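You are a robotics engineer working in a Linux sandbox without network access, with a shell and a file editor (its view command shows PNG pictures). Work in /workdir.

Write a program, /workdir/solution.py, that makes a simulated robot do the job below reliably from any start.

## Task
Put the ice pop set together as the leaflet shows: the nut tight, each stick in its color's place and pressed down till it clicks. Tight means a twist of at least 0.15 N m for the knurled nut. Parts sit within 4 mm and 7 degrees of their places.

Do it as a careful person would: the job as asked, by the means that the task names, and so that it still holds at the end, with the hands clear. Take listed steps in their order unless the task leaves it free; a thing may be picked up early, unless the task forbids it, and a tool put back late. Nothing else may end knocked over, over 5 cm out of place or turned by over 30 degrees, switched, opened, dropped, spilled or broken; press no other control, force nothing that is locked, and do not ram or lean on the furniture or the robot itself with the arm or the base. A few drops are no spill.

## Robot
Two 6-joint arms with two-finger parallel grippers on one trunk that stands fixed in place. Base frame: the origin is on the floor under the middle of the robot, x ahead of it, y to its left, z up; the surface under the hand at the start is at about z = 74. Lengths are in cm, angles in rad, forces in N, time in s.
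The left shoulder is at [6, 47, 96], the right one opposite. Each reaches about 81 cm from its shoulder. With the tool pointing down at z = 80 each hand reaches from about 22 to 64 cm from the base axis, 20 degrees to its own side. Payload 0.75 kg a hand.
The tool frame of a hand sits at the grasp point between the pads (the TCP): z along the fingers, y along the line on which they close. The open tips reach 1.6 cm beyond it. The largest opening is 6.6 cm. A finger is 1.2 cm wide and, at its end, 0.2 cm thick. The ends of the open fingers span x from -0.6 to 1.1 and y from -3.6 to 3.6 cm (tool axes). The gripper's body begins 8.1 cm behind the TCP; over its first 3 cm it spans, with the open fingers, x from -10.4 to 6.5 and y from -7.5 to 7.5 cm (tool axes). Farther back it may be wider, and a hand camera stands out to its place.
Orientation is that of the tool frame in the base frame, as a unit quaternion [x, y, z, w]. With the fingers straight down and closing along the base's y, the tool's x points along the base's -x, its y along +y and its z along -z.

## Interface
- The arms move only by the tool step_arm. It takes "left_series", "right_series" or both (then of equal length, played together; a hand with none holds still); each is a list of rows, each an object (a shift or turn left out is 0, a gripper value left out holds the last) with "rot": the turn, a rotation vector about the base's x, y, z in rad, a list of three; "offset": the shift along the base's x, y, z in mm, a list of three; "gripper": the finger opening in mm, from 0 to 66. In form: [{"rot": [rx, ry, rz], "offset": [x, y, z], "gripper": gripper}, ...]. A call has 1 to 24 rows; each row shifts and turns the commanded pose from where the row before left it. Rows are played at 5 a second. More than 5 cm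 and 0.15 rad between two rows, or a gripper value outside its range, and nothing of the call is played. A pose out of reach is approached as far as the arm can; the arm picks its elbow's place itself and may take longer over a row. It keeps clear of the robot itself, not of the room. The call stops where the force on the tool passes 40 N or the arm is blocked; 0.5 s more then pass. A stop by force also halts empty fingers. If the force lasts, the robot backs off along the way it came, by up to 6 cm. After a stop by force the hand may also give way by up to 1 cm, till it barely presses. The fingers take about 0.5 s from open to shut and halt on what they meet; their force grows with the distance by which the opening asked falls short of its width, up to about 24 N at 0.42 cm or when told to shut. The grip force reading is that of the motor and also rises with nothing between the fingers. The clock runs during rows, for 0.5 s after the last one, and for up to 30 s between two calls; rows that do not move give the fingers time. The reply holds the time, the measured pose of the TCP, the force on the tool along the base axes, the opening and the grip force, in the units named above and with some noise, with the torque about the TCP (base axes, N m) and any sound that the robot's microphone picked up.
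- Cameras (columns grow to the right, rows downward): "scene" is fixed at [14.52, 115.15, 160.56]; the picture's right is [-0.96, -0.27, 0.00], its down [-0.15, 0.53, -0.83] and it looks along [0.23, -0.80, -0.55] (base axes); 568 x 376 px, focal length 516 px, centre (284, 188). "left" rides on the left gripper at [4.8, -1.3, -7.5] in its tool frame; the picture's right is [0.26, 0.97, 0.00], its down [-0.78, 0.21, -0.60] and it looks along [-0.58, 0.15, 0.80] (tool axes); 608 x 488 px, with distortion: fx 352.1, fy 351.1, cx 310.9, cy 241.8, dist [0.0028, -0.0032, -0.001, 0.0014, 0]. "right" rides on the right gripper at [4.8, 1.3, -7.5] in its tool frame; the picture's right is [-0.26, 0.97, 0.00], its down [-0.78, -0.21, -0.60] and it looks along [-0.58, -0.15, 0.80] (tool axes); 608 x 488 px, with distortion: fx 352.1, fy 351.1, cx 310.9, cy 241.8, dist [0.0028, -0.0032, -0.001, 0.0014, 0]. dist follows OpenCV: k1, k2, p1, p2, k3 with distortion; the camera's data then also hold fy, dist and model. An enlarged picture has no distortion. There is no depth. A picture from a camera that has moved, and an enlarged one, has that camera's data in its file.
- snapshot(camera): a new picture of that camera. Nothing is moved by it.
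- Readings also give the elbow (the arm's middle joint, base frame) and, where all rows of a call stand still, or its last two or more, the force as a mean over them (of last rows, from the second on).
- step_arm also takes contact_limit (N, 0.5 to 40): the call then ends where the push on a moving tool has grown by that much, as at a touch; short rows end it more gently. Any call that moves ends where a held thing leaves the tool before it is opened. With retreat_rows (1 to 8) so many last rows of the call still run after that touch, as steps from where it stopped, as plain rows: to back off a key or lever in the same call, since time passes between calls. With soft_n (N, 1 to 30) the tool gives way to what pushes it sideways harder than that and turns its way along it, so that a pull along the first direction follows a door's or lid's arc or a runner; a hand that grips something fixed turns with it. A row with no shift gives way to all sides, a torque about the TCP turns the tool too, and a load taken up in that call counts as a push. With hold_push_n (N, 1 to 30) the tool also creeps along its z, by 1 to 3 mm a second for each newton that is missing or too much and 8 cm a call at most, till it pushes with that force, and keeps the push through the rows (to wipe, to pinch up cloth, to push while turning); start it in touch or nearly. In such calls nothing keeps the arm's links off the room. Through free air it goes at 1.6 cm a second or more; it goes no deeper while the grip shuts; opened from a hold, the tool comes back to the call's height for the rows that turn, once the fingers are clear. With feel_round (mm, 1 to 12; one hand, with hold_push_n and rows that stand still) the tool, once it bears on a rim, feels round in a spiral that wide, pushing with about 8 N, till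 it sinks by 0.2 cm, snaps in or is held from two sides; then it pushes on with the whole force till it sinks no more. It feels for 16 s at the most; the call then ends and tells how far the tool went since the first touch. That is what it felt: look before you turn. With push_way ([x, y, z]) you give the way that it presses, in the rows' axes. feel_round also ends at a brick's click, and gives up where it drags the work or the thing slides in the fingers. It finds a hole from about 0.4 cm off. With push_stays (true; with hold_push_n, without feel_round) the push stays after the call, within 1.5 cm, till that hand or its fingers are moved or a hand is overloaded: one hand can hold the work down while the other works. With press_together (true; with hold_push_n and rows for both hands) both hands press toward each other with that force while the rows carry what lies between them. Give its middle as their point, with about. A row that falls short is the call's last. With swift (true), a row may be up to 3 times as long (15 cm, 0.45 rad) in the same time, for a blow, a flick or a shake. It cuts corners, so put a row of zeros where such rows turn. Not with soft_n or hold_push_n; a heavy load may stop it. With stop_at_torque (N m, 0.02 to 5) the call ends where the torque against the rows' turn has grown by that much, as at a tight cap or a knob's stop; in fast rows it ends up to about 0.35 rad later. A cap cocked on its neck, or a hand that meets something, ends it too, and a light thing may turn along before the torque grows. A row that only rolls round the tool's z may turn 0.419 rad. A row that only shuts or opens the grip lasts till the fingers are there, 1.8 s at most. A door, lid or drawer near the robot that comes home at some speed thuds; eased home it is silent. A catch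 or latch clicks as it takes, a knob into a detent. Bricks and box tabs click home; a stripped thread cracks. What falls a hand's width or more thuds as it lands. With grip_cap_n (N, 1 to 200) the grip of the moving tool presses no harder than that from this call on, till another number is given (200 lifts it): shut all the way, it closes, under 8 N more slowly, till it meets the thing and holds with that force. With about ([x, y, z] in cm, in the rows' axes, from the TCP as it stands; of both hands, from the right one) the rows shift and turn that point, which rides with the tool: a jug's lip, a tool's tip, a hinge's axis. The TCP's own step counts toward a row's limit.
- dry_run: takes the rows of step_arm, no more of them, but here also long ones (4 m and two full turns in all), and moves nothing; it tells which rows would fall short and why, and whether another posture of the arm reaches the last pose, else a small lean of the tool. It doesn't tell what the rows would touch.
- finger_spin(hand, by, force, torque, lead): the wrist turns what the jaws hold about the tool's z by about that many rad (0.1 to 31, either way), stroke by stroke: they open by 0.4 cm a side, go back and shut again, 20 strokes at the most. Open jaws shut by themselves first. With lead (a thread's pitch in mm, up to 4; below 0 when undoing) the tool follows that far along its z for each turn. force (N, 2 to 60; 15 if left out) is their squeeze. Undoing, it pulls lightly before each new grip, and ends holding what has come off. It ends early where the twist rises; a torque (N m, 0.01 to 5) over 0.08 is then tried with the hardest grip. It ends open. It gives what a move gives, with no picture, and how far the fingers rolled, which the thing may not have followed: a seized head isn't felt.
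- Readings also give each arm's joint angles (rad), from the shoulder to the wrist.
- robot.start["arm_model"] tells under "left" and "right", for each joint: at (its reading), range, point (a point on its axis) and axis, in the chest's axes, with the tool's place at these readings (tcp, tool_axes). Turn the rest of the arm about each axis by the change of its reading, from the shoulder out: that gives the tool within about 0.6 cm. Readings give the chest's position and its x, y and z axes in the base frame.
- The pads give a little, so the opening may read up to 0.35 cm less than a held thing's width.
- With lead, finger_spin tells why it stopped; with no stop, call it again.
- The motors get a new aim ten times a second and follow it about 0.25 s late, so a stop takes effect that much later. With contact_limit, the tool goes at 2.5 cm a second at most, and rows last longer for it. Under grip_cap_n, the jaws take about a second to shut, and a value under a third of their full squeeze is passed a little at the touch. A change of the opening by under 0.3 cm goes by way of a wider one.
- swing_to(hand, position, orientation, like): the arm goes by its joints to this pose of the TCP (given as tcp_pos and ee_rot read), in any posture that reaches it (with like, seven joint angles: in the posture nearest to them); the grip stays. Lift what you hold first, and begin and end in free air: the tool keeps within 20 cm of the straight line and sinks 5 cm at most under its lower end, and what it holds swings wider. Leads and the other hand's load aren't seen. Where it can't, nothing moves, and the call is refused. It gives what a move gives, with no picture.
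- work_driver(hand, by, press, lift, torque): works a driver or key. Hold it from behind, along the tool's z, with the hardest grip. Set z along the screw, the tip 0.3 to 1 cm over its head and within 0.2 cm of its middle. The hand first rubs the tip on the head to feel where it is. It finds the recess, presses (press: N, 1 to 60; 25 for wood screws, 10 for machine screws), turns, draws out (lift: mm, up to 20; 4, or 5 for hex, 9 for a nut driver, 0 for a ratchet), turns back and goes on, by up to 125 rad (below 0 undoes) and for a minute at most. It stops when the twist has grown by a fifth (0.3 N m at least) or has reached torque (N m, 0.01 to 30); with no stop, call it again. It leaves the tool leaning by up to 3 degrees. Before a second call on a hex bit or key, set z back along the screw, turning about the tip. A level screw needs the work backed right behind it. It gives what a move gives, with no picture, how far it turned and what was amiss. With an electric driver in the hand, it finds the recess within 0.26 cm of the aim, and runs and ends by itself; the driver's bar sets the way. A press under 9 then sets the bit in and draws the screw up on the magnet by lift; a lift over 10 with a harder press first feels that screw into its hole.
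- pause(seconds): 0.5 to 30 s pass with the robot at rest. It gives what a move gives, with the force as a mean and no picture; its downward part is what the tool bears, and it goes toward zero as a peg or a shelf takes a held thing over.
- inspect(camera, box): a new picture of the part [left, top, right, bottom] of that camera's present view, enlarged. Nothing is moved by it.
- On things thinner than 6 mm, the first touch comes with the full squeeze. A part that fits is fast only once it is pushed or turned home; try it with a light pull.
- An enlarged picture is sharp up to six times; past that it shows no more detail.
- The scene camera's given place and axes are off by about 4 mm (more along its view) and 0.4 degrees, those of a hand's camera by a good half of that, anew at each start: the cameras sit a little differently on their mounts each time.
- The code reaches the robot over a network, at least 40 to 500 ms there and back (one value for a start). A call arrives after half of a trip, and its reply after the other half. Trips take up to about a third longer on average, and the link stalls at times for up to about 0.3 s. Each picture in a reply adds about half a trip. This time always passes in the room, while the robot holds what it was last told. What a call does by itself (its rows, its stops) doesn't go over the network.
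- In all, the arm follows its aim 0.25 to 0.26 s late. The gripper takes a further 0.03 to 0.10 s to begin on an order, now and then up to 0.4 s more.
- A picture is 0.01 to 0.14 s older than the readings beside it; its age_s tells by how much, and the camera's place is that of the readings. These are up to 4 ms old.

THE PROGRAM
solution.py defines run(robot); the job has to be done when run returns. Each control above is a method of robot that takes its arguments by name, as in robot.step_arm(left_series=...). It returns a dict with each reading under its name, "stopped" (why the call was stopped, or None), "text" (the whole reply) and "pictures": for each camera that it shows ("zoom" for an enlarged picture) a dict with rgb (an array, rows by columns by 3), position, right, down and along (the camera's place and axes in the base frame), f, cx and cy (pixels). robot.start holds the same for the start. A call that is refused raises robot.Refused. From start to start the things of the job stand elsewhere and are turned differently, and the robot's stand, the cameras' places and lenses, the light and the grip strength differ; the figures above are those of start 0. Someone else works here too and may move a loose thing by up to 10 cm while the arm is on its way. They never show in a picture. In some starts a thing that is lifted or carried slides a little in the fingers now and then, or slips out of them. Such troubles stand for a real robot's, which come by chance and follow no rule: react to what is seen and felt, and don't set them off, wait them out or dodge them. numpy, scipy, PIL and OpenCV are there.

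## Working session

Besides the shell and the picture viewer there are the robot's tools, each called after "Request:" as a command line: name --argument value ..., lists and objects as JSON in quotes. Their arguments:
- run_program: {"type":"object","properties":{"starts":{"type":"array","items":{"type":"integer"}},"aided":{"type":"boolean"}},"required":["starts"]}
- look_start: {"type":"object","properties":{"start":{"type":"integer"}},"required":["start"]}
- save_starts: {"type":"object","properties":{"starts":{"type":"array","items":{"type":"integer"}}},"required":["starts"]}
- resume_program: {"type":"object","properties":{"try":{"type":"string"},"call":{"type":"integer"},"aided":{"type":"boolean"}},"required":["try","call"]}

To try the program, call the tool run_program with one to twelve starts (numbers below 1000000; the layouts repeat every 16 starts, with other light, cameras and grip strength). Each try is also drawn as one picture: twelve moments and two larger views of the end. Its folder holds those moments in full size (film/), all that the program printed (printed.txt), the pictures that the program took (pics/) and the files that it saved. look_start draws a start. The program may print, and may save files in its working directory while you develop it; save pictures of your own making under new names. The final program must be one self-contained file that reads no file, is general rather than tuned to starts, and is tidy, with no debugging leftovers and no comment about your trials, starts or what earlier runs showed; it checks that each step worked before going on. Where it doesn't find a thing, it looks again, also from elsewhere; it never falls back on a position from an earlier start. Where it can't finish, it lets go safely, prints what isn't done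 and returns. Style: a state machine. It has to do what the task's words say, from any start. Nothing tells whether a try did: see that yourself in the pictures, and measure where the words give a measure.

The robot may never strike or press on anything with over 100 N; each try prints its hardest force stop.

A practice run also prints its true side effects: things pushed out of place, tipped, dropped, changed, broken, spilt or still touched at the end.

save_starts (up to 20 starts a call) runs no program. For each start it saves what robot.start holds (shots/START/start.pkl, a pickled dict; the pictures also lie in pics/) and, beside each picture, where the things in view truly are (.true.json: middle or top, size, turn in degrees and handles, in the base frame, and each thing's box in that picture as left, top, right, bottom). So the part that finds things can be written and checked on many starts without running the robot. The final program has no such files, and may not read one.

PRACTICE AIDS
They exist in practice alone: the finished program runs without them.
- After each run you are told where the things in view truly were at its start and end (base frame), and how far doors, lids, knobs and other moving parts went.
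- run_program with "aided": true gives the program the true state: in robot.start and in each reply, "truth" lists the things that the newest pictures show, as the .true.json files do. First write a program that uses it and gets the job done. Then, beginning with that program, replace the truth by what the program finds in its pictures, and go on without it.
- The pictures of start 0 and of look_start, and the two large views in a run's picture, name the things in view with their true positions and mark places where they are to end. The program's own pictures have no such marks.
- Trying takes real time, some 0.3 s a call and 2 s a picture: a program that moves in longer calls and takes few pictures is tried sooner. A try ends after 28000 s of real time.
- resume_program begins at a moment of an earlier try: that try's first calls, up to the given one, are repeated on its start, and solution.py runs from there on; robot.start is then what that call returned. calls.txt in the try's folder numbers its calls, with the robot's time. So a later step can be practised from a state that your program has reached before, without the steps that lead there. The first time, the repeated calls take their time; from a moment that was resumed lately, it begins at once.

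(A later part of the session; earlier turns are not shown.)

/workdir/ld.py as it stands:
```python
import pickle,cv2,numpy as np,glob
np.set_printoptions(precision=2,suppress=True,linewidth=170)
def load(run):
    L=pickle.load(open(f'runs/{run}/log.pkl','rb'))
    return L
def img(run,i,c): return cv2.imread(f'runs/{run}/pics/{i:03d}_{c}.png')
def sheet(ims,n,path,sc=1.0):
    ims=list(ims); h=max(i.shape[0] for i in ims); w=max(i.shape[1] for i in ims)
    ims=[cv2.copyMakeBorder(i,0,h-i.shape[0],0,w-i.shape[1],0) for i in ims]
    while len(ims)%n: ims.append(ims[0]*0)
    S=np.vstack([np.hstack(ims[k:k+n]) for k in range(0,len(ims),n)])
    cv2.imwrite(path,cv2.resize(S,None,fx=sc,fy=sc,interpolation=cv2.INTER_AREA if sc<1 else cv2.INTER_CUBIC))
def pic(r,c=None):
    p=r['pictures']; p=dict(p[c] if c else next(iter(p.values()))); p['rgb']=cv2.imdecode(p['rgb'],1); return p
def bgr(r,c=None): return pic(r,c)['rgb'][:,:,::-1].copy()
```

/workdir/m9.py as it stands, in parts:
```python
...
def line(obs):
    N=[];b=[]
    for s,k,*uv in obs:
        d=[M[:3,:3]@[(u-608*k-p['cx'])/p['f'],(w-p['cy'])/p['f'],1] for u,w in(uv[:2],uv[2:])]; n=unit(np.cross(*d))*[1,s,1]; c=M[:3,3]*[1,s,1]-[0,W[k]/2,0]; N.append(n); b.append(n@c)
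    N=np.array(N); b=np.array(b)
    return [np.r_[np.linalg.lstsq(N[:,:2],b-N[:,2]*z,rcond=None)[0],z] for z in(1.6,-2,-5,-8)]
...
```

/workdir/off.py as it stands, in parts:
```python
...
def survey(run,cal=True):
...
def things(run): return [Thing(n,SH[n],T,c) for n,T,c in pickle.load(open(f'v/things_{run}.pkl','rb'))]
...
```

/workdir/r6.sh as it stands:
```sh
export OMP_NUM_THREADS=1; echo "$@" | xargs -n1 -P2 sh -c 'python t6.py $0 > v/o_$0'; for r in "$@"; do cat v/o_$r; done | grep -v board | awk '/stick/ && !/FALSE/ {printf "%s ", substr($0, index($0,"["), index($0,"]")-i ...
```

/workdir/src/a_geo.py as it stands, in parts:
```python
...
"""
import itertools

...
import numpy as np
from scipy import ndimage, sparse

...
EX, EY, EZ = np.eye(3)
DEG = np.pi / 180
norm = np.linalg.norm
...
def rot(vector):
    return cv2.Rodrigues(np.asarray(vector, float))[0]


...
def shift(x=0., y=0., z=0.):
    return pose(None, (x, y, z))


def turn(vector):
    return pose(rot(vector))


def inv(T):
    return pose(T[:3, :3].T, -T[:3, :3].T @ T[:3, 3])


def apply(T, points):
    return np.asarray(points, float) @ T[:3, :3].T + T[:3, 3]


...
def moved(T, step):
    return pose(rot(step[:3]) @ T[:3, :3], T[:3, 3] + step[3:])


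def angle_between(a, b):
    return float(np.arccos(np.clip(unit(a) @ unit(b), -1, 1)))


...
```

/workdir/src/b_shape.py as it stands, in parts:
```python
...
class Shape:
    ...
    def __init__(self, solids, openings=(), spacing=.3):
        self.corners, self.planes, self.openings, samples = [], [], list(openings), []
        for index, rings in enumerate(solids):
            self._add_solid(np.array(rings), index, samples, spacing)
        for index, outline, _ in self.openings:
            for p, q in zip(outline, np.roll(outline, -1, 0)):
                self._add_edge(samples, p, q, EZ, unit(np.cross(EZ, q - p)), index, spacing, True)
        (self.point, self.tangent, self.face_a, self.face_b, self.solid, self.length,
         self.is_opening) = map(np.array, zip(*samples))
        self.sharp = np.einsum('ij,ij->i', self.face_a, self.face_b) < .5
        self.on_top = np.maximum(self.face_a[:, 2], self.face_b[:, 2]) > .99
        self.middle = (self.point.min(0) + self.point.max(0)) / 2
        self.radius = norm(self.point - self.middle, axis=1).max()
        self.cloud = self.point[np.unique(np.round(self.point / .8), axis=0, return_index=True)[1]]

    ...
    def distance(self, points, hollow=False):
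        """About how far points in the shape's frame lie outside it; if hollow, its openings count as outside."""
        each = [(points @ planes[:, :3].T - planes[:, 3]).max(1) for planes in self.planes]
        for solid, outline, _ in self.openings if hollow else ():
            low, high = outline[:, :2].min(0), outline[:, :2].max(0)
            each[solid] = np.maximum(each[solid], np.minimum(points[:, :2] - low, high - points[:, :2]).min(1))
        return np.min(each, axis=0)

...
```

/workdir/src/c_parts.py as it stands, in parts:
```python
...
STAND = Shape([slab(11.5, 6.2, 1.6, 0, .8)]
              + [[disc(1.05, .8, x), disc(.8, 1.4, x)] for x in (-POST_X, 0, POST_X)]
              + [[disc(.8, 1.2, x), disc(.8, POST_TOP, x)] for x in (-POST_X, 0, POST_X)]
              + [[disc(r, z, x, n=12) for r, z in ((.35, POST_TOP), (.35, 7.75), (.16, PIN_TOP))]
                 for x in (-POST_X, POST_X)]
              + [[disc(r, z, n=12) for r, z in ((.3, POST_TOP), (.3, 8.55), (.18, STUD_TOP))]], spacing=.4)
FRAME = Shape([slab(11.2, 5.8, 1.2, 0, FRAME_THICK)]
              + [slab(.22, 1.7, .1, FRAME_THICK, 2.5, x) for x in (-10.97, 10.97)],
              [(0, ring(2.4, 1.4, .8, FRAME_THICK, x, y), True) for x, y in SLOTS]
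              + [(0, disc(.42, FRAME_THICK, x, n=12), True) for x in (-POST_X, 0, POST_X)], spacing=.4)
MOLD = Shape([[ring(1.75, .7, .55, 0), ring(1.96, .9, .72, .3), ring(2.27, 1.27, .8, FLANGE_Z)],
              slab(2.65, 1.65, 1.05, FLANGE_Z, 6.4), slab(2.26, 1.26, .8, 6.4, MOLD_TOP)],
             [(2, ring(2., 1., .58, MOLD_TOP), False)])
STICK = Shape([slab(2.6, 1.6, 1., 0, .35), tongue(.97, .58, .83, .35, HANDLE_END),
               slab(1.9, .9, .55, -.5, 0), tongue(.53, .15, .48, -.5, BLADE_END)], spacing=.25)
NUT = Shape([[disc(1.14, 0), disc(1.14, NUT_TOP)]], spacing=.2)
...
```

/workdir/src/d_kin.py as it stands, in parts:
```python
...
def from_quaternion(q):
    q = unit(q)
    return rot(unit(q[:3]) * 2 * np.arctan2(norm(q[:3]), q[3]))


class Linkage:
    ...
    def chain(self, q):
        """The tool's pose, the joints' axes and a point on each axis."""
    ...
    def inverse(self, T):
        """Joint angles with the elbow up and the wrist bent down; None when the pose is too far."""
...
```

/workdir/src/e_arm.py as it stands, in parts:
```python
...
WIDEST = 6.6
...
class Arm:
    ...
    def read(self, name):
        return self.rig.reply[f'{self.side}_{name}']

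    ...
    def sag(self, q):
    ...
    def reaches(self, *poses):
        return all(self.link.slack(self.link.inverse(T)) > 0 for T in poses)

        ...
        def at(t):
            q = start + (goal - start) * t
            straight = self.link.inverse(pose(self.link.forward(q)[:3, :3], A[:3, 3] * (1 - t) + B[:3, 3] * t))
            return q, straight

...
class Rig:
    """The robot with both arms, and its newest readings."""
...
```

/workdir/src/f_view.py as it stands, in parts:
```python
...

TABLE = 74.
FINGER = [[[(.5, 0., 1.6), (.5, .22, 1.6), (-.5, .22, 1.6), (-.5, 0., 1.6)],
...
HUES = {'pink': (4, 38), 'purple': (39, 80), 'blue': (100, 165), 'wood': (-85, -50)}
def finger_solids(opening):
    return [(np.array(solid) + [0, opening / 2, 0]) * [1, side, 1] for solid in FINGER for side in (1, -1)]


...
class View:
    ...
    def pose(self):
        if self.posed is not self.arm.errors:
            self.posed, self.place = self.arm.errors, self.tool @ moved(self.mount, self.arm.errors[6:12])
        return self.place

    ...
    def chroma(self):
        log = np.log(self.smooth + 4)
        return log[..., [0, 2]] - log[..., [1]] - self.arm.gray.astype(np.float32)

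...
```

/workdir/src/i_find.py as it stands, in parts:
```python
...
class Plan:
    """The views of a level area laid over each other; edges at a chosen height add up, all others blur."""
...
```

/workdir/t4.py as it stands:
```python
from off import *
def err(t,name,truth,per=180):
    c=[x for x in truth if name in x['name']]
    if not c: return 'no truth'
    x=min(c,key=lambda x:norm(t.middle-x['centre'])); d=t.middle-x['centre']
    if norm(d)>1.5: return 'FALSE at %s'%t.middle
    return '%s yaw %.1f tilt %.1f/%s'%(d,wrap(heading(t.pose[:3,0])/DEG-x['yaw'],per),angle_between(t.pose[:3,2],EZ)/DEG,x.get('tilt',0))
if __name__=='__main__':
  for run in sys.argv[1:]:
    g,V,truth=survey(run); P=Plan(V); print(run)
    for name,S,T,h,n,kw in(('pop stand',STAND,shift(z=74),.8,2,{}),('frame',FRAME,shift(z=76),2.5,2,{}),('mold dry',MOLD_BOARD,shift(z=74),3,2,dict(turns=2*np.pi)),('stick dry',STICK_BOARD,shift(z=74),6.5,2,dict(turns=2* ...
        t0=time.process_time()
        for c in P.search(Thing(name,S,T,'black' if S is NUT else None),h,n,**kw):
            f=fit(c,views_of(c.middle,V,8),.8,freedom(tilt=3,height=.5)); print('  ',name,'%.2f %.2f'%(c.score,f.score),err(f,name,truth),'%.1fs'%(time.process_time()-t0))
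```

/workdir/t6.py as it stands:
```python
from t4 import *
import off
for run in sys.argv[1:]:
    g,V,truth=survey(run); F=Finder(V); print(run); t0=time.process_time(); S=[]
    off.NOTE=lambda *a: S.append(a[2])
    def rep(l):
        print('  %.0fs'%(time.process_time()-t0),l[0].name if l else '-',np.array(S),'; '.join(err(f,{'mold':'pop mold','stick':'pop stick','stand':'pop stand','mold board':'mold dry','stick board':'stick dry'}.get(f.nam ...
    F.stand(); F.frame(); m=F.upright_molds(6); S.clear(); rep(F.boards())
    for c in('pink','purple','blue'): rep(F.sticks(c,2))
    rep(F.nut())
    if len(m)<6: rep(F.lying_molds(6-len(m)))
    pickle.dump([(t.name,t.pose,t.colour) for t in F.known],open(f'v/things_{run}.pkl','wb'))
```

```bash
cd /workdir; export OMP_NUM_THREADS=1; python t2.py 011_start{8..11} >v/o1 & python t2.py 011_start{12..15} > v/o2; wait; cat v/o1 v/o2 | grep -E "stand|Error"; bash r6.sh 011_start{8..15}
```

```text
   pop stand 0.71 [-0.42 -0.44  0.16] yaw -0.5 tilt 0.0/0
   pop stand 0.71 [ 0.61 -0.18  0.16] yaw -0.5 tilt 0.1/0
   pop stand 0.74 [-0.3  -0.29  0.15] yaw -0.5 tilt 0.0/0
   pop stand 0.74 [-0.4   0.4   0.15] yaw 0.5 tilt 0.1/0
   pop stand 0.70 [-0.49  0.08  0.17] yaw 0.3 tilt 0.2/0
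   pop stand 0.74 [-0.12  0.06  0.15] yaw -0.3 tilt 0.2/0
   pop stand 0.65 [ 0.19 -0.13  0.19] yaw -0.2 tilt 0.1/0
   pop stand 0.70 [-0.03  0.34  0.16] yaw -0.1 tilt 0.1/0
011_start8
[0.73 0.71] [0.73 0.47] [0.82 0.72]   26s nut [0.78 0.41] [-0.55 -0.22  0.11] yaw 70.3 tilt 1.0/0
  36s mold [0.67 0.4  0.37 0.33 0.32 0.31] [-0.01 -0.31 -0.17] yaw 0.6 tilt 82.2/84
011_start9
[0.78 0.7 ] [0.73 0.64] [0.78 0.72 0.32]   26s nut [0.74 0.38] [ 0.6  -0.27 -0.04] yaw -85.0 tilt 4.3/0
  36s mold [0.66] [ 0.67 -0.27 -0.03] yaw -0.4 tilt 83.5/84
011_start10
[0.74 0.69] [0.69 0.68] [0.69 0.61]   25s nut [0.66] [-0.54 -0.26 -0.1 ] yaw -24.5 tilt 2.1/0
011_start11
[0.83 0.73] [0.7  0.69] [0.68 0.67]   25s nut [0.82] [-0.19  0.36  0.  ] yaw 61.2 tilt 1.7/0
011_start12
[0.72 0.7 ] [0.7  0.68] [0.77 0.75]   25s nut [0.66 0.39] [-0.46  0.14  0.03] yaw 10.5 tilt 3.1/0
  35s mold [0.65 0.39 0.35 0.28] [-0.51 -0.04 -0.01] yaw 0.5 tilt 84.1/84
011_start13
[0.76 0.71] [0.71 0.66] [0.76 0.71]   25s nut [0.73 0.43] [-0.18  0.02 -0.  ] yaw 32.5 tilt 3.2/0
011_start14
[0.77 0.7 ] [0.67 0.65] [0.76 0.72]   26s nut [0.74] [ 0.15 -0.23 -0.12] yaw 17.1 tilt 4.3/0
011_start15
[0.67 0.67] [0.59 0.57] [0.68 0.67]   25s nut [0.69] [0.01 0.31 0.  ] yaw -89.5 tilt 0.8/0
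```

```bash
cd /workdir
cat > t8.py <<'E'
from off import *
ims=[]
for run in sys.argv[1:]:
    g,V,truth=survey(run); K=things(run); P=Plan(V,np.array([[14.,-70],[94,104]]),.4)
    L=[P.lay(v,v.rgb,74) for v in V]; A=np.array([np.where(c[...,None]>0,f,np.nan) for f,c in L],np.float32)
    A.sort(0); n=(~np.isnan(A)).sum(0); M=np.nan_to_num(np.take_along_axis(A,(n//2)[None],0)[0]).astype(np.uint8)[:,:,::-1]; M=cv2.resize(M,None,fx=2,fy=2)
    px=lambda p:((p[...,:2]-P.corner)/.2).astype(np.int32)
    for t in K:
        for c in t.shape.corners: cv2.polylines(M,[cv2.convexHull(px(apply(t.pose,c)))],True,(0,255,0))
    for p in g.points:
        if p[2]>75.5: cv2.circle(M,px(p).tolist(),2,(255,int(min(255,(p[2]-74)*15)),0),-1)
    for a in g.arms: cv2.circle(M,px(a.link.shoulder).tolist(),int(56/.2),(0,0,255))
    ims.append(M.transpose(1,0,2)[::-1,::-1])
sheet(ims,2,'v/a.png')
E
python t8.py 010_start{0,1,3,4,7} 011_start{8,12,14}
```

```text
(no output)
```

View /workdir/v/a.png

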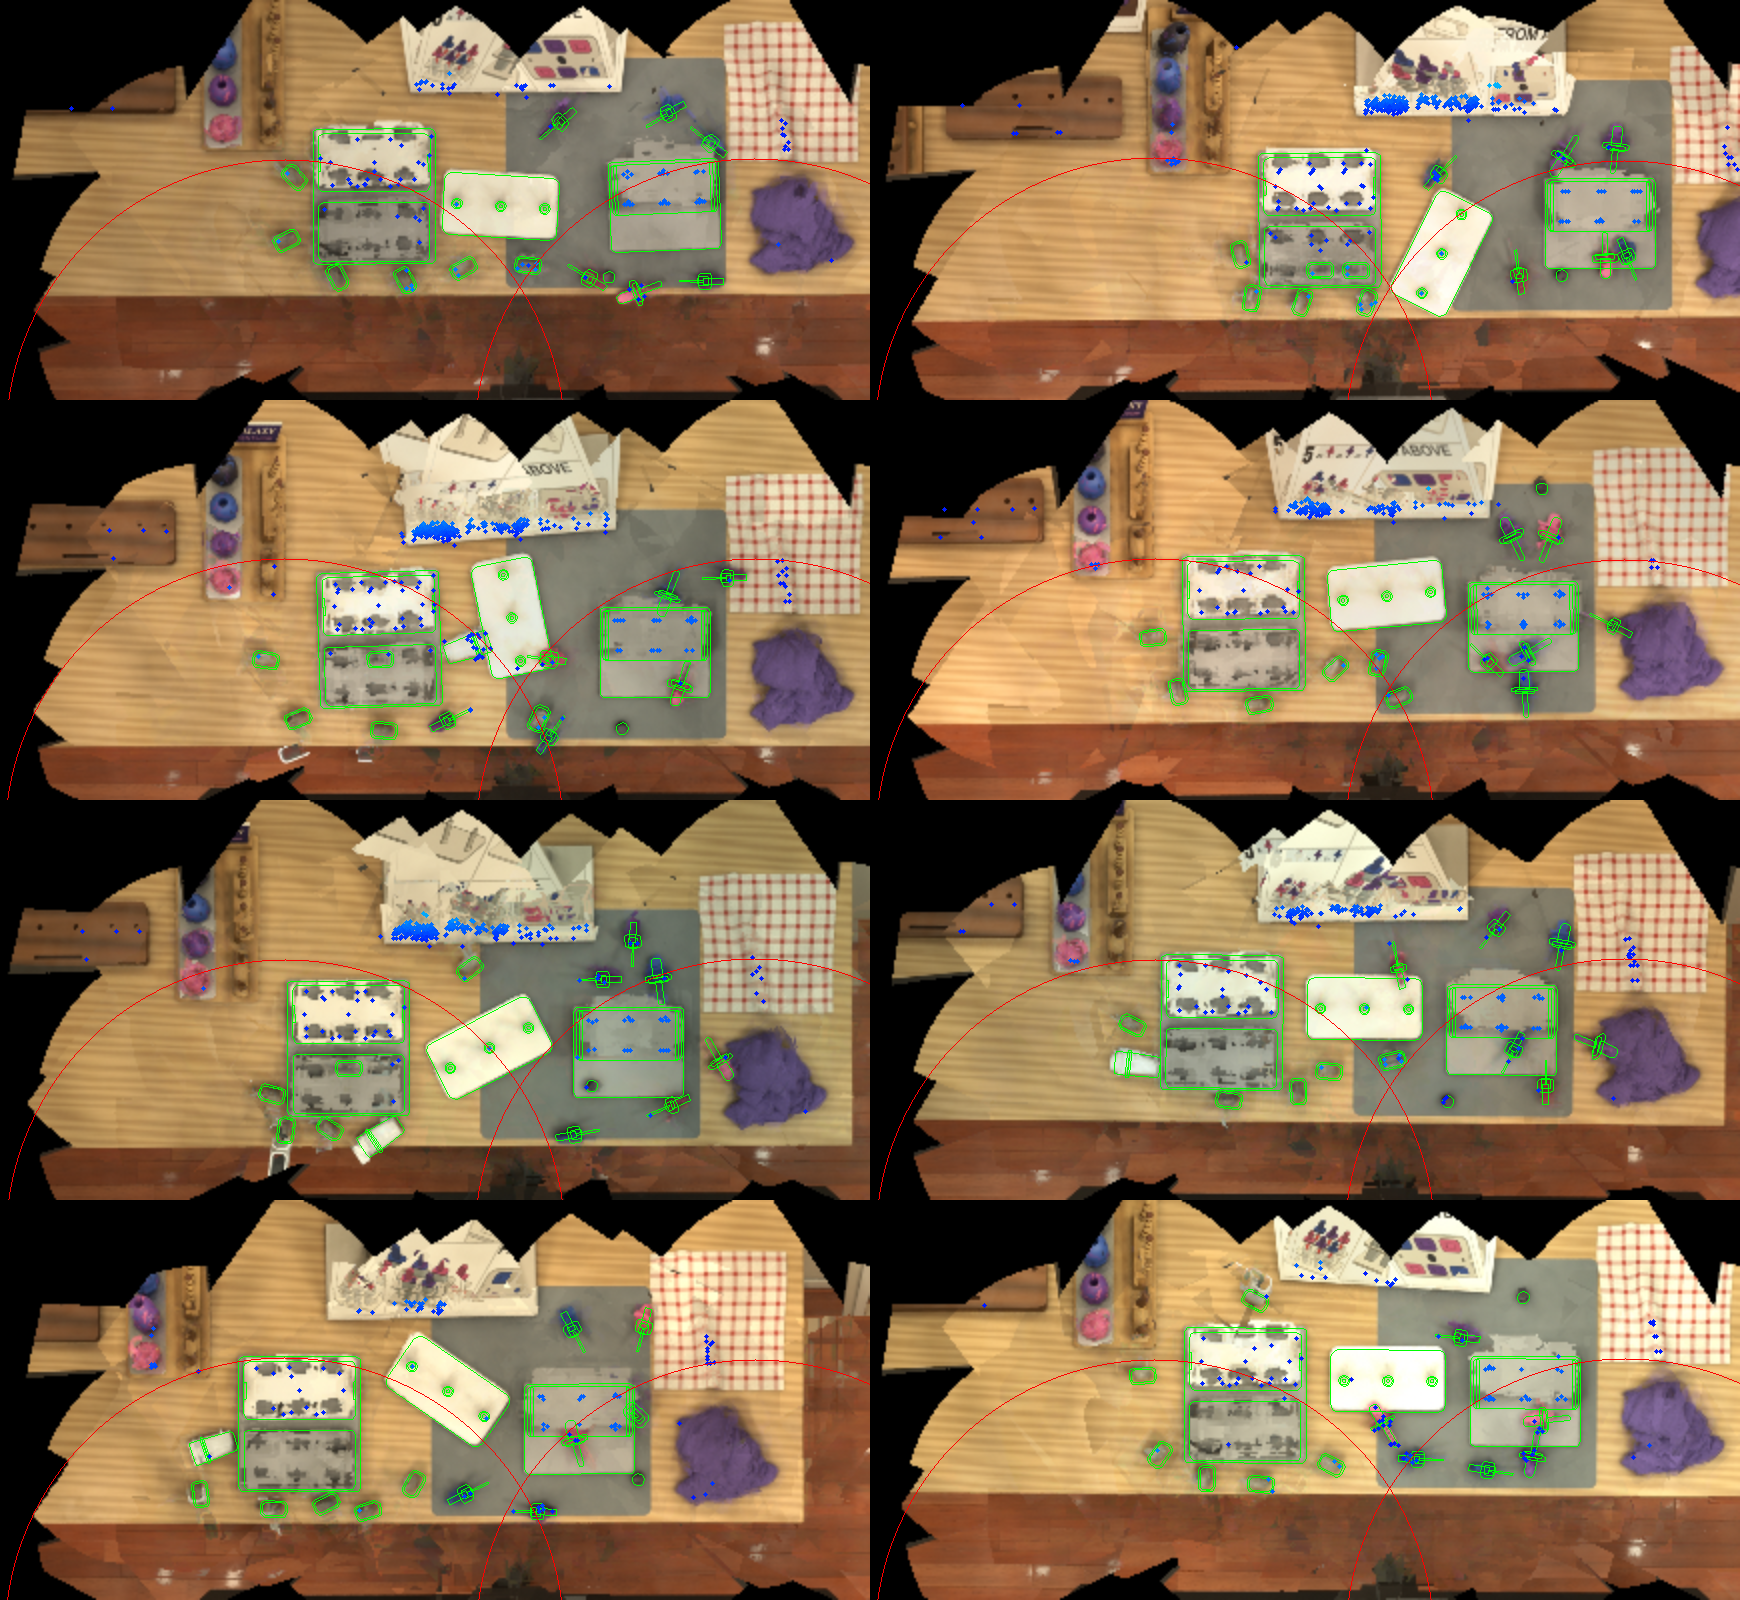

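```bash
cd /workdir; ls runs; tail -12 runs/008*/trace.txt | cut -c1-260; cat runs/009*/trace.txt | cut -c1-260
```

```text
002_start1
003_start14
004_start0
004_start14
005_start9
006_start0
006_start14
007_start14
008_start14
009_start14
010_start0
010_start1
010_start2
010_start3
010_start4
010_start5
010_start6
010_start7
011_start10
011_start11
011_start12
011_start13
011_start14
011_start15
011_start8
011_start9
[11] 0 4 [ 2.21  2.33 -0.05] [-0.64  0.59 -3.67] [3.1, -3.6, -6.9] [-0.07, -0.08, 0.03] [  0.   -98.   -15.93  -3.65  -3.07   2.36] [([56.9, 1.0, 78.8], -90.0, 0)]
[14] 8 0 [-0.16 -0.4  -0.1 ] [ 0.01 -0.17  0.01] [7.4, -6.4, -1.2] [-0.01, 0.1, -0.1] [  2.79 -45.63   2.44 -13.05   0.03  11.44] [([51.6, 5.6, 78.3], -89.0, 0)]
[16] 8 1 [ 0.34  0.23 -0.23] [-0.36  0.11 -1.01] [4.3, -5.8, -5.6] [-0.11, -0.13, -0.06] [  5.29 -56.73 -10.13  -7.01  16.75   5.44] [([51.3, 5.9, 78.4], -90.0, 0)]
[18] 8 2 [ 1.03  1.15 -0.15] [-0.37  0.3  -1.4 ] [1.5, -2.0, -5.2] [0.0, 0.01, -0.01] [  2.29 -63.28 -14.84   5.32  -4.93  -6.85] [([51.3, 6.1, 79.1], -90.0, 0)]
[20] 8 3 [0.96 1.37 0.05] [-0.34  0.26 -1.3 ] [1.4, -1.2, -5.2] [0.06, 0.06, -0.02] [  2.29 -62.27 -11.69  11.89 -11.04  -9.37] [([51.3, 6.1, 80.1], -89.0, 0)]
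[22] 8 4 [ 0.84  1.18 -0.13] [-0.23  0.26 -1.28] [0.1, -0.7, -6.0] [-0.04, -0.05, 0.0] [  0.29 -62.68 -11.69  20.64  -6.59 -22.08] [([51.4, 6.0, 81.1], -90.0, 0)]
[24] 14 0 [0.23 0.49 0.04] [ 4.28 -3.78  0.08] [-3.3, 2.3, 1.9] [0.19, 0.0, 0.08] [ 0.  0. -0. -0.  0.  0.] [([51.4, 6.0, 78.4], -89.0, 1)]
[25] 14 1 [0.23 0.49 0.04] [ 4.28 -3.78 -0.92] [-3.3, 2.3, 1.9] [0.19, 0.0, 0.08] [ 0.  0. -0. -0.  0.  0.] [([51.4, 6.0, 78.4], -89.0, 1)]
[26] 14 2 [0.23 0.49 0.04] [ 4.28 -3.78 -1.92] [-3.3, 2.3, 1.9] [0.19, 0.0, 0.08] [ 0.  0. -0. -0.  0.  0.] [([51.4, 6.0, 78.4], -89.0, 1)]
[27] 14 3 [0.23 0.49 0.04] [ 4.28 -3.78 -2.92] [-3.3, 2.3, 1.9] [0.19, 0.0, 0.08] [ 0.  0. -0. -0.  0.  0.] [([51.4, 6.0, 78.4], -89.0, 1)]
[28] 14 4 [0.23 0.49 0.04] [ 4.28 -3.78 -3.92] [-3.3, 2.3, 1.9] [0.19, 0.0, 0.08] [ 0.  0. -0. -0.  0.  0.] [([51.4, 6.0, 78.4], -89.0, 1)]
[28] real 33.98 cpu 0.99
[3] 1 [ 0.66  0.8  -0.24] [-0.22  0.11 -1.03] [0.4, -0.6, -3.4] [  0.   -64.03   5.57   6.73  -7.63  -8.65] [([57.3, 0.5, 78.4], -90.0, 0)]
[5] 2 [1.37 1.46 0.16] [-0.36  0.39 -1.93] [6.9, -5.9, -6.7] [  0.   -91.55   3.06  -2.07 -11.28   2.69] [([57.1, 0.8, 78.4], -89.0, 0)]
[7] 3 [ 1.86  2.03 -0.08] [-0.51  0.53 -3.03] [10.0, -9.2, -9.7] [  -1.   -135.13    1.9    -0.37   -7.09   -0.97] [([57.0, 1.0, 78.4], -89.0, 0)]
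[8] step_arm >> stops so far: 1 | stopped in row 3 (left hand): the arm was blocked; the commanded pose is now the measured one
[8] real 9.24 cpu 0.54
```

```bash
cd /workdir; cat > t9.py <<'E'
from off import *
for run in sys.argv[1:]:
    L=load(run)
    class R: start=L[0][2]
    g=Rig(R); D={a.side:[] for a in g.arms}; aim={}
    for n,k,r in L:
        before={a.side:a.motors for a in g.arms}; g.reply.update(r)
        if n=='swing_to': aim[k['hand']]=pose(from_quaternion(k['orientation']),k['position'])
        if n=='step_arm':
            for a in g.arms:
                if a.side+'_series' in k:
                    for row in k[a.side+'_series']: aim[a.side]=moved(aim[a.side],np.r_[row.get('rot',[0,0,0]),np.array(row.get('offset',[0,0,0]))/10])
                    T,ax,pt=a.nominal.chain(a.motors); J=np.c_[ax,np.cross(ax,T[:3,3]-pt)/100]
                    D[a.side].append((J@np.r_[a.read('moment'),a.read('ft_force')],a.motors-a.nominal.inverse(aim[a.side]),a.sag(a.motors),T[:3,3]-a.read('tcp_pos')))
    for s,d in D.items():
        tau,e,sg,dp=map(np.array,zip(*d)); out=[]
        for j in range(6):
            A=np.c_[e[:,j],sg[:,j]]; c=np.linalg.lstsq(A,tau[:,j],rcond=None)[0]; out.append((c[0],-c[1]/c[0],(A@c-tau[:,j]).std(),np.median(abs(tau[:,j])),np.median(abs(e[:,j]-sg[:,j]))*1e3))
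        o=np.array(out).T; print(run,s,'K',o[0].round(),'sag',o[1],'res',o[2],'\n      fric',o[3],'band',o[4],dp.std(0))
E
python t9.py 010_start{0,1,2}
```

```text
010_start0 left K [ 34. -20. 145. -18. -63.   0.] sag [-0.    1.33  0.92  1.31  2.52 -0.  ] res [0.27 0.25 0.6  0.1  0.82 0.02] 
      fric [0.22 0.38 1.5  0.05 0.94 0.01] band [ 3.58 18.46  8.21  1.63  4.49  3.02] [0.02 0.03 0.04]
010_start0 right K [  36.   -8.  100.    5. -131.   -0.] sag [-0.    3.2  -0.18 -3.19  1.8   0.  ] res [0.34 0.24 0.69 0.1  0.62 0.02] 
      fric [0.22 0.41 1.4  0.07 0.88 0.01] band [ 3.41 16.72  5.99  2.24  3.04  3.  ] [0.02 0.02 0.03]
010_start1 left K [ 28. -12. 118.  -6. -95.   1.] sag [-0.    1.92  1.12  1.13  1.24 -0.  ] res [0.32 0.27 0.78 0.11 0.76 0.01] 
      fric [0.2  0.33 1.54 0.09 0.98 0.01] band [ 2.43 19.92  9.5   1.66  3.62  3.26] [0.03 0.02 0.04]
010_start1 right K [ 32. -11. 137.  25. -58.   2.] sag [-0.    1.48  1.12 -1.11  2.82 -0.  ] res [0.29 0.22 0.7  0.09 0.83 0.02] 
      fric [0.21 0.27 1.39 0.09 0.89 0.01] band [ 1.88 19.04  8.18  1.82  3.46  4.91] [0.02 0.03 0.05]
010_start2 left K [ 42. -15. 162.   4. -61.   1.] sag [-0.    1.49  0.63 -8.44  2.29 -0.  ] res [0.28 0.22 0.57 0.12 0.77 0.02] 
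      fric [0.19 0.31 1.24 0.09 0.83 0.01] band [ 2.5  14.95  5.39  0.76  3.48  4.34] [0.02 0.03 0.04]
010_start2 right K [ -5. -13. 108.  17. -57.   1.] sag [ 0.    1.4   1.28 -1.06  2.21 -0.  ] res [0.24 0.39 0.87 0.1  0.74 0.02] 
      fric [0.2  0.34 1.29 0.1  0.73 0.01] band [ 2.5  17.74 10.9   2.47  6.32  4.42] [0.02 0.03 0.04]
```

```bash
cd /workdir
cat > src/j_room.py <<'E'
# ---------------------------------------------------------------- free room

HAND_BOXES = ((-4., 4., 7.5, -14., -8.1), (-10.4, 6.8, 3., -14., -7.3), (-4.5, 4.5, 4.5, -25., -14.))


@functools.cache
def hand_points(opening):
    """Points on the hand in its tool frame, and how much room each of them wants."""
    points = []
    for tip, root in finger_solids(opening)[:2]:
        for t in np.linspace(0, 1, 12) ** 1.5:
            corners = tip + (root - tip) * t
            points += [corners, (corners + np.roll(corners, 1, 0)) / 2][:1 + (t > .2)]
    for x0, x1, y, z0, z1 in HAND_BOXES:
        grid = np.stack(np.meshgrid(*[np.linspace(a, b, int((b - a) / 2.6) + 2) for a, b in ((x0, x1), (-y, y), (z0, z1))]), -1)
        skin = np.ones(grid.shape[:3], bool)
        skin[1:-1, 1:-1, :-1] = False
        points.append(grid[skin])
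    points = np.vstack(points)
    return points, np.minimum(.1 + .09 * (FINGER_TIP - points[:, 2]), 1.2)


def risk(gap):
    """The cost of passing something with this much room to spare."""
    return np.inf if gap < -.45 else 2 * max(.5 - gap, 0) ** 2 + 12 * min(gap, 0) ** 2


class Room:
    """The things of the job, and a map of the table with whatever else is on it."""
    AREA, CELL = np.array([[14., -70.], [94., 104.]]), .5

    def __init__(self, views, things):
        self.things = things
        plan = Plan(views, self.AREA, self.CELL)
        self.cells = np.stack(np.meshgrid(*map(np.arange, plan.size), indexing='ij'), -1) * self.CELL + self.AREA[0]
        layers = []
        for view in views:
            flat, clear = plan.lay(view, np.dstack([view.chroma(), view.smooth.max(2)]), TABLE)
            layers.append(np.where(clear[..., None], flat, np.nan).transpose(1, 0, 2))
        layers = np.sort(layers, axis=0)
        red, blue, light = np.take_along_axis(layers, np.isfinite(layers).sum(0, keepdims=True) // 2, 0)[0].transpose(2, 0, 1)
        vivid, hue = np.hypot(red, blue), np.arctan2(blue, red) / DEG
        wood = (vivid > .3) & (hue > HUES['wood'][0]) & (hue < HUES['wood'][1])
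        usual = np.median(light[wood])
        plain = (wood & (light > .74 * usual)) | ((vivid < .3) & (light < .75 * usual) & (light > .38 * usual))
        covered = ndimage.binary_dilation(self.footprint(things), iterations=5)
        self.front = np.percentile(self.cells[ndimage.binary_opening(plain & wood, iterations=3), 0], .5)
        other = ~(plain | covered) & (self.cells[..., 0] > self.front + 2)
        other = ndimage.binary_opening(np.pad(other, 8, 'edge'), np.ones((3, 3)))
        other = ndimage.binary_closing(other, np.ones((9, 9)))[8:-8, 8:-8]
        self.bare = ~other & (self.cells[..., 0] > self.front)
        pale = ndimage.uniform_filter(((vivid < .45) & (light > .75 * usual)) * 1., 11) > .35
        checked = ndimage.uniform_filter(((np.abs(hue + 20) < 22) & (vivid > .25) & (light > .7 * usual)) * 1., 17) > .1
        tallest = np.where(checked, 1., np.where(pale | np.isnan(light), 27., 8.))
        self.height = np.minimum(2.5 * self.CELL * ndimage.distance_transform_edt(other), tallest)
        filled = self.height[..., None] > np.arange(0, 32, self.CELL)
        self.gaps = (ndimage.distance_transform_edt(~filled) * self.CELL).astype(np.float32) - .2 - filled

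    def footprint(self, things):
        covered = np.zeros(self.cells.shape[:2], np.uint8)
        for thing in things:
            for corners in thing.shape.corners:
                cells = np.round((apply(thing.pose, corners)[:, :2] - self.AREA[0]) / self.CELL).astype(np.int32)
                cv2.fillConvexPoly(covered, cv2.convexHull(cells[:, ::-1].copy()), 1)
        return covered > 0

    def look_up(self, grid, points):
        cells = np.round((points - [*self.AREA[0], TABLE]) / self.CELL).astype(int)[..., :grid.ndim]
        return grid[tuple(np.moveaxis(np.clip(cells, 0, np.array(grid.shape) - 1), -1, 0))]

    def but(self, *things):
        return [thing for thing in self.things if thing not in things]

    def elbow_room(self, thing):
        """For each cell of the table, how far it is from the table's edge and from everything but this thing."""
        return ndimage.distance_transform_edt(self.bare & ~self.footprint(self.but(thing))) * self.CELL

    def gap(self, points, wanted, things, table=True):
        """The least room that some points have beyond what they want."""
        gaps = self.look_up(self.gaps, points)
        if table:
            gaps = np.minimum(gaps, points[:, 2] - TABLE)
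        for thing in things:
            local = apply(inv(thing.pose), points)
            near = (np.abs(local - thing.shape.middle) < thing.shape.half + 2.5).all(1)
            if near.any():
                gaps[near] = np.minimum(gaps[near], thing.shape.distance(local[near], hollow=True))
        return (gaps - wanted).min()

    def hand_gap(self, poses, opening, things):
        points, wanted = hand_points(round(opening, 1))
        return self.gap(np.vstack([apply(T, points) for T in poses]), np.tile(wanted, len(poses)), things)


E
cat > src/k_grasp.py <<'E'
# ---------------------------------------------------------------- choosing grasps and places

STANDOFF = 5.
Grasp = collections.namedtuple('Grasp', 'tool width opening cost part')
Choice = collections.namedtuple('Choice', 'cost arm grasp way_out place')
NO_CHOICE = Choice(np.inf, None, None, None, None)


def pinches(part, centre, closing, approach, angles, depth, width, cost=0., spare=(2.2, 1.)):
    """Grasps in a thing's frame: the tips pass the centre by depth, and the approach swings about the closing line."""
    for angle, sign in itertools.product(angles, (1, -1)):
        y, z = sign * closing, rot(closing * angle * DEG) @ approach
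        tool = pose(np.c_[np.cross(y, z), y, z], centre + z * (depth - FINGER_TIP))
        for k, extra in enumerate(spare):
            yield Grasp(tool, width, min(width + extra, WIDEST), cost + .3 * k, part)


@functools.cache
def grasps_of(shape):
    def swing(least, most, step=15):
        return sorted({sign * angle for angle in range(least, most + 1, step) for sign in (1, -1)})

    around = [rot(EZ * angle * DEG) @ EX for angle in range(0, 180, 15)]
    if shape is STAND:
        sets = [pinches('post', EZ * 5.5, y, -EZ, swing(30, 60), 1.5, 1.6, spare=[3.]) for y in around]
    elif shape is FRAME:
        sets = [pinches('middle', EZ * .25, EY, -EZ, swing(0, 40, 10), depth, 4.4, cost, [1.6])
                for depth, cost in ((1.1, 0), (.6, .5), (.12, 1))]
        sets += [pinches('tab', (x, 0, 1.6), EX, -EZ, swing(0, 60), .8, .44, 2.5) for x in (-10.97, 10.97)]
    elif shape is NUT:
        sets = [pinches('side', EZ, y, -EZ, swing(0, 60), .5, 2.3) for y in around]
        sets += [pinches('side', EZ * .7, y, -EZ, swing(120, 150), .5, 2.3, 1.) for y in around]
    elif shape is MOLD:
        sets = [pinches('neck', EZ * 7.75, y, -EZ, swing(0, 60, 10), 1., width, cost)
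                for y, width, cost in ((EY, 2.5, 0), (EX, 4.5, .4))]
        sets += [pinches('body', EZ * 4., y, -EZ, swing(75, 135), .7, width, 1.) for y, width in ((EY, 2.3), (EX, 4.3))]
    else:
        sets = [pinches('blade', EZ * z, y, EZ, swing(0, 135), depth, width, (1.1 - depth) + (-3.2 - z) / 3)
                for y, width in ((EY, .3), (EX, 1.06)) for z in (-3.2, -4.3) for depth in (1.1, .6)]
        sets += [pinches('handle', EZ * 2.6, y, -EZ, swing(0, 135), depth, width, (1.5 - depth) / 2 + cost)
                 for y, width, cost in ((EY, 1.16, 0), (EX, 1.94, .2)) for depth in (1.5, .8, .4)]
        sets += [pinches('cap', side * EX + EZ * .17, EY, -side * EX, swing(0, 45), .9, 3.2, .8) for side in (1, -1)]
        sets += [pinches('rim', side * axis * edge + EZ * .17, EZ, -side * axis, swing(0, 60), .15, .35, 1.5, [1.6])
                 for side in (1, -1) for axis, edge in ((EX, 2.35), (EY, 1.35))]

    def fits(grasp):
        points, wanted = hand_points(round(grasp.width + .3, 1))
        return (shape.distance(apply(grasp.tool, points), hollow=shape is FRAME) - wanted / 3).min() > -.02

    return [grasp for grasp in itertools.chain(*sets) if fits(grasp)]


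def rests_of(shape):
    """The ways to leave a thing on the table with its middle over the origin, and their costs."""
    ways = {MOLD: [(0, 0, 0), (84, 90, 3), (83, 0, 3)], NUT: [(0, 0, 0)] + [(90, roll, 3) for roll in range(0, 180, 15)],
            STICK: [(105, 90, 0), (115, 0, 0), (77, 90, .7), (68, 0, .7)]}.get(shape, [(0, 0, 0)])
    for (tilt, roll, cost), flip in itertools.product(ways, (0, 180)):
        if tilt or not flip:
            T = pose(rot(EY * tilt * DEG) @ rot(EZ * (roll + flip) * DEG)) @ pose(None, -shape.middle)
            yield shift(z=TABLE - apply(T, shape.point)[:, 2].min()) @ T, cost


def both_ways(T):
    return T, T @ turn(EZ * np.pi)


def tilt_of(T):
    return angle_between(T[:3, 2], -EZ)


def effort(arm, T, steepest=72 * DEG):
    """What a tool pose costs an arm: least with the fingers down and every joint well within its range."""
    q = arm.link.inverse(T) if tilt_of(T) < steepest else None
    slack = arm.link.slack(q)
    if slack <= 0:
        return np.inf
    return .8 * tilt_of(T) ** 2 + .02 * q[5] ** 2 + .1 * q[3] ** 2 + 6 * max(.3 - slack, 0) ** 2


def span(arm, points):
    return norm((points - arm.link.shoulder)[..., :2], axis=-1)


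class Planner:
    """Chooses how to take a thing so that the next step can be done with that grasp."""

    def __init__(self, rig, room):
        self.rig, self.room = rig, room

    def take(self, thing, arms, sequel, parts=None, limit=9.):
        """The cheapest grasp; sequel(arm, grasp, limit) gives the cost and the place of what follows it."""
        others, best = self.room.but(thing), NO_CHOICE
        ranked = [(grasp.cost + effort(arm, thing.pose @ grasp.tool), arm, grasp) for arm in arms
                  for grasp in grasps_of(thing.shape) if parts is None or grasp.part in parts]
        ways = self.ways_out(thing)
        for cost, arm, grasp in sorted(ranked, key=lambda entry: entry[0]):
            if cost >= limit:
                break
            T = thing.pose @ grasp.tool
            approach = [T @ shift(z=-back) for back in (0, 1., 2.5, STANDOFF)] + [shift(z=4) @ T @ shift(z=-STANDOFF)]
            cost += risk(self.room.hand_gap(approach, grasp.opening, others)) if arm.reaches(approach[3]) else np.inf
            for way_cost, way in ways:
                if cost + way_cost < limit and arm.reaches(pose(None, way) @ T) and self.room.hand_gap(
                        [pose(None, way * t) @ T for t in (.3, .6, 1)], grasp.width, others) > -.2:
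                    extra, place = sequel(arm, grasp, limit - cost - way_cost)
                    if cost + way_cost + extra < limit:
                        limit = cost + way_cost + extra
                        best = Choice(limit, arm, grasp, way, place)
                    break
        return best

    def ways_out(self, thing):
        """Shifts that free a thing so that it can then rise, the safest first."""
        cloud, others = apply(thing.pose, thing.shape.cloud), self.room.but(thing)
        rise = 6.5 if thing.shape is STICK and thing.pose[2, 2] > .8 else 3.5
        ways = [(0., EZ * rise)] + [(cost, rot(EZ * angle) @ [out, 0, up]) for angle in np.arange(12) * np.pi / 6
                                    for cost, out, up in ((.3, 1.5, rise), (.5, 3.5, 2.5), (.8, 6., .8))]
        rated = []
        for cost, way in ways:
            path = [way * t for t in (.25, .5, .75, 1)] + [way + EZ * z for z in (1., 2, 3, 4.5, 6, 8)]
            gap = self.room.gap(np.vstack([cloud + step for step in path]), 0, others, table=False)
            rated.append((cost + 4 * min(max(.1 - gap, 0), .6), way))
        return sorted(rated, key=lambda entry: entry[0])

    def into(self, thing, places, rise):
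        """A sequel: the thing is lowered into one of these places from that height."""
        def sequel(arm, grasp, limit):
            best = (np.inf, None)
            for place in itertools.chain(*map(both_ways, places)):
                T = place @ grasp.tool
                cost = 2 * effort(arm, T, 55 * DEG)
                if cost < min(limit, best[0]) and arm.reaches(shift(z=rise) @ T):
                    cost += risk(self.room.hand_gap([T, shift(z=2) @ T], grasp.width + 1, self.room.but(thing)))
                    best = min(best, (cost, place), key=lambda entry: entry[0])
            return best
        return sequel

    def onto_table(self, thing, wish):
        """A sequel: the thing is put down on a free spot; wish(points) gives the cost of leaving it there."""
        room = self.room.elbow_room(thing)
        spots = self.room.cells[::3, ::3][room[::3, ::3] > thing.shape.half[:2].min() + .5]
        spots = np.c_[spots, np.zeros(len(spots))]
        wishes, options = wish(spots), []
        for (rest, cost), yaw in itertools.product(rests_of(thing.shape), np.arange(24) * np.pi / 12):
            T = turn(EZ * yaw) @ rest
            outline = apply(T, np.vstack(thing.shape.corners)[::3])
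            spare = self.room.look_up(room, spots[:, None] + np.vstack([outline, apply(T, thing.shape.cloud[::2])])).min(1)
            options.append((T, np.where(spare > 1, cost + wishes + .12 * np.maximum(5 - spare, 0) ** 2, np.inf)))

        def sequel(arm, grasp, limit):
            ranked, best = [], (np.inf, None)
            for T, costs in options:
                tool = T @ grasp.tool
                if tilt_of(tool) < 72 * DEG:
                    stretch = norm(spots + apply(tool, -EZ * arm.link.hand) - arm.link.shoulder, axis=1)
                    costs = np.where(stretch < arm.link.upper + arm.link.fore - 1.2, costs, np.inf)
                    ranked += [(costs[k], pose(None, spots[k]) @ T) for k in np.argsort(costs)[:4]]
            for cost, place in sorted(ranked, key=lambda entry: entry[0]):
                T = place @ grasp.tool
                if cost >= limit:
                    break
                cost += effort(arm, T)
                if cost < limit and arm.reaches(shift(z=3) @ T, T @ shift(z=-STANDOFF)):
                    poses = [T, shift(z=3) @ T, shift(z=7) @ T, T @ shift(z=-STANDOFF)]
                    cost += risk(self.room.hand_gap(poses, grasp.opening, self.room.but(thing)))
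                    if cost < limit:
                        limit, best = cost, (cost, place)
            return best
        return sequel

    def hand_over(self, arm, grasp, limit):
        """A sequel: where in the air the right hand holds a stick for the left to take it by the handle."""
        left, best = self.rig.left, (np.inf, None)
        giver, wanted = hand_points(round(grasp.width + 1.2, 1))
        taker, wants = hand_points(round(BY_HANDLE.opening, 1))
        for flip in both_ways(np.eye(4)):
            apart = spatial.distance.cdist(apply(grasp.tool, giver), apply(flip @ BY_HANDLE.tool, taker))
            near = risk((apart - wanted[:, None] - wants).min() - .8)
            for bearing, slope, roll in itertools.product((70, 100, 130, 160), (25, 50, 75, 100), range(0, 360, 30)):
                if near >= limit:
                    break
                place = pose(rot(EZ * bearing * DEG) @ rot(EY * slope * DEG) @ rot(EZ * roll * DEG), MEETING)
                given, taken = place @ grasp.tool, place @ flip @ BY_HANDLE.tool
                if given[1, 2] > -.1 and taken[1, 2] < .1:
                    cost = near + (effort(arm, given, 1.8) + effort(left, taken, 1.8)) / 3
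                    if cost < limit:
                        limit, best = cost, (cost, place @ flip)
        return best


MEETING = np.array([32., 0., TABLE + 22])
BY_HANDLE = next(pinches('handle', EZ * 2.6, EY, -EZ, [0], 1.5, 1.16))


E
sed -i 's/^import itertools/import collections\nimport functools\nimport itertools/; s/from scipy import ndimage, sparse/from scipy import ndimage, sparse, spatial/' src/a_geo.py
sed -i 's/^TABLE = 74\./TABLE, FINGER_TIP = 74., 1.6/' src/f_view.py
sed -i 's/^        self.radius = norm/        self.half = self.point.max(0) - self.middle\n&/' src/b_shape.py
cat > t10.py <<'E'
from off import *
ims=[]
for run in sys.argv[1:]:
    g,V,truth=survey(run); K=things(run); t0=time.process_time(); R=Room(V,K); P=Planner(g,R); pickle.dump({k:v for k,v in R.__dict__.items() if k!='things'},open(f'v/room_{run}.pkl','wb'))
    M=cv2.applyColorMap((R.height*9).astype(np.uint8),cv2.COLORMAP_JET); M[R.bare]=200; M[R.footprint(K)]=90
    print(run,'front %.1f'%R.front,'%.1fs'%(time.process_time()-t0))
    st=K[0]; c=P.take(st,[g.left],P.onto_table(st,lambda p:((span(g.left,p)-38)/10)**2))
    if c.place is not None: M[R.footprint([st.at(c.place)])]=(0,200,0)
    ims.append(M.transpose(0,1,2)[::-1,::-1])
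sheet(ims,4,'v/a.png',1.2)
E
python t10.py 010_start{0..7} 011_start{8..15}
```

```text
010_start0 front 35.0 1.2s
010_start1 front 30.5 1.1s
010_start2 front 30.0 1.2s
010_start3 front 25.0 1.0s
010_start4 front 29.5 1.1s
010_start5 front 25.0 1.1s
010_start6 front 25.5 1.1s
010_start7 front 24.5 1.0s
011_start8 front 29.0 1.0s
011_start9 front 30.5 0.9s
011_start10 front 25.0 1.0s
011_start11 front 24.5 0.9s
011_start12 front 29.5 1.0s
011_start13 front 25.0 1.0s
011_start14 front 35.5 1.2s
011_start15 front 29.5 1.1s
```

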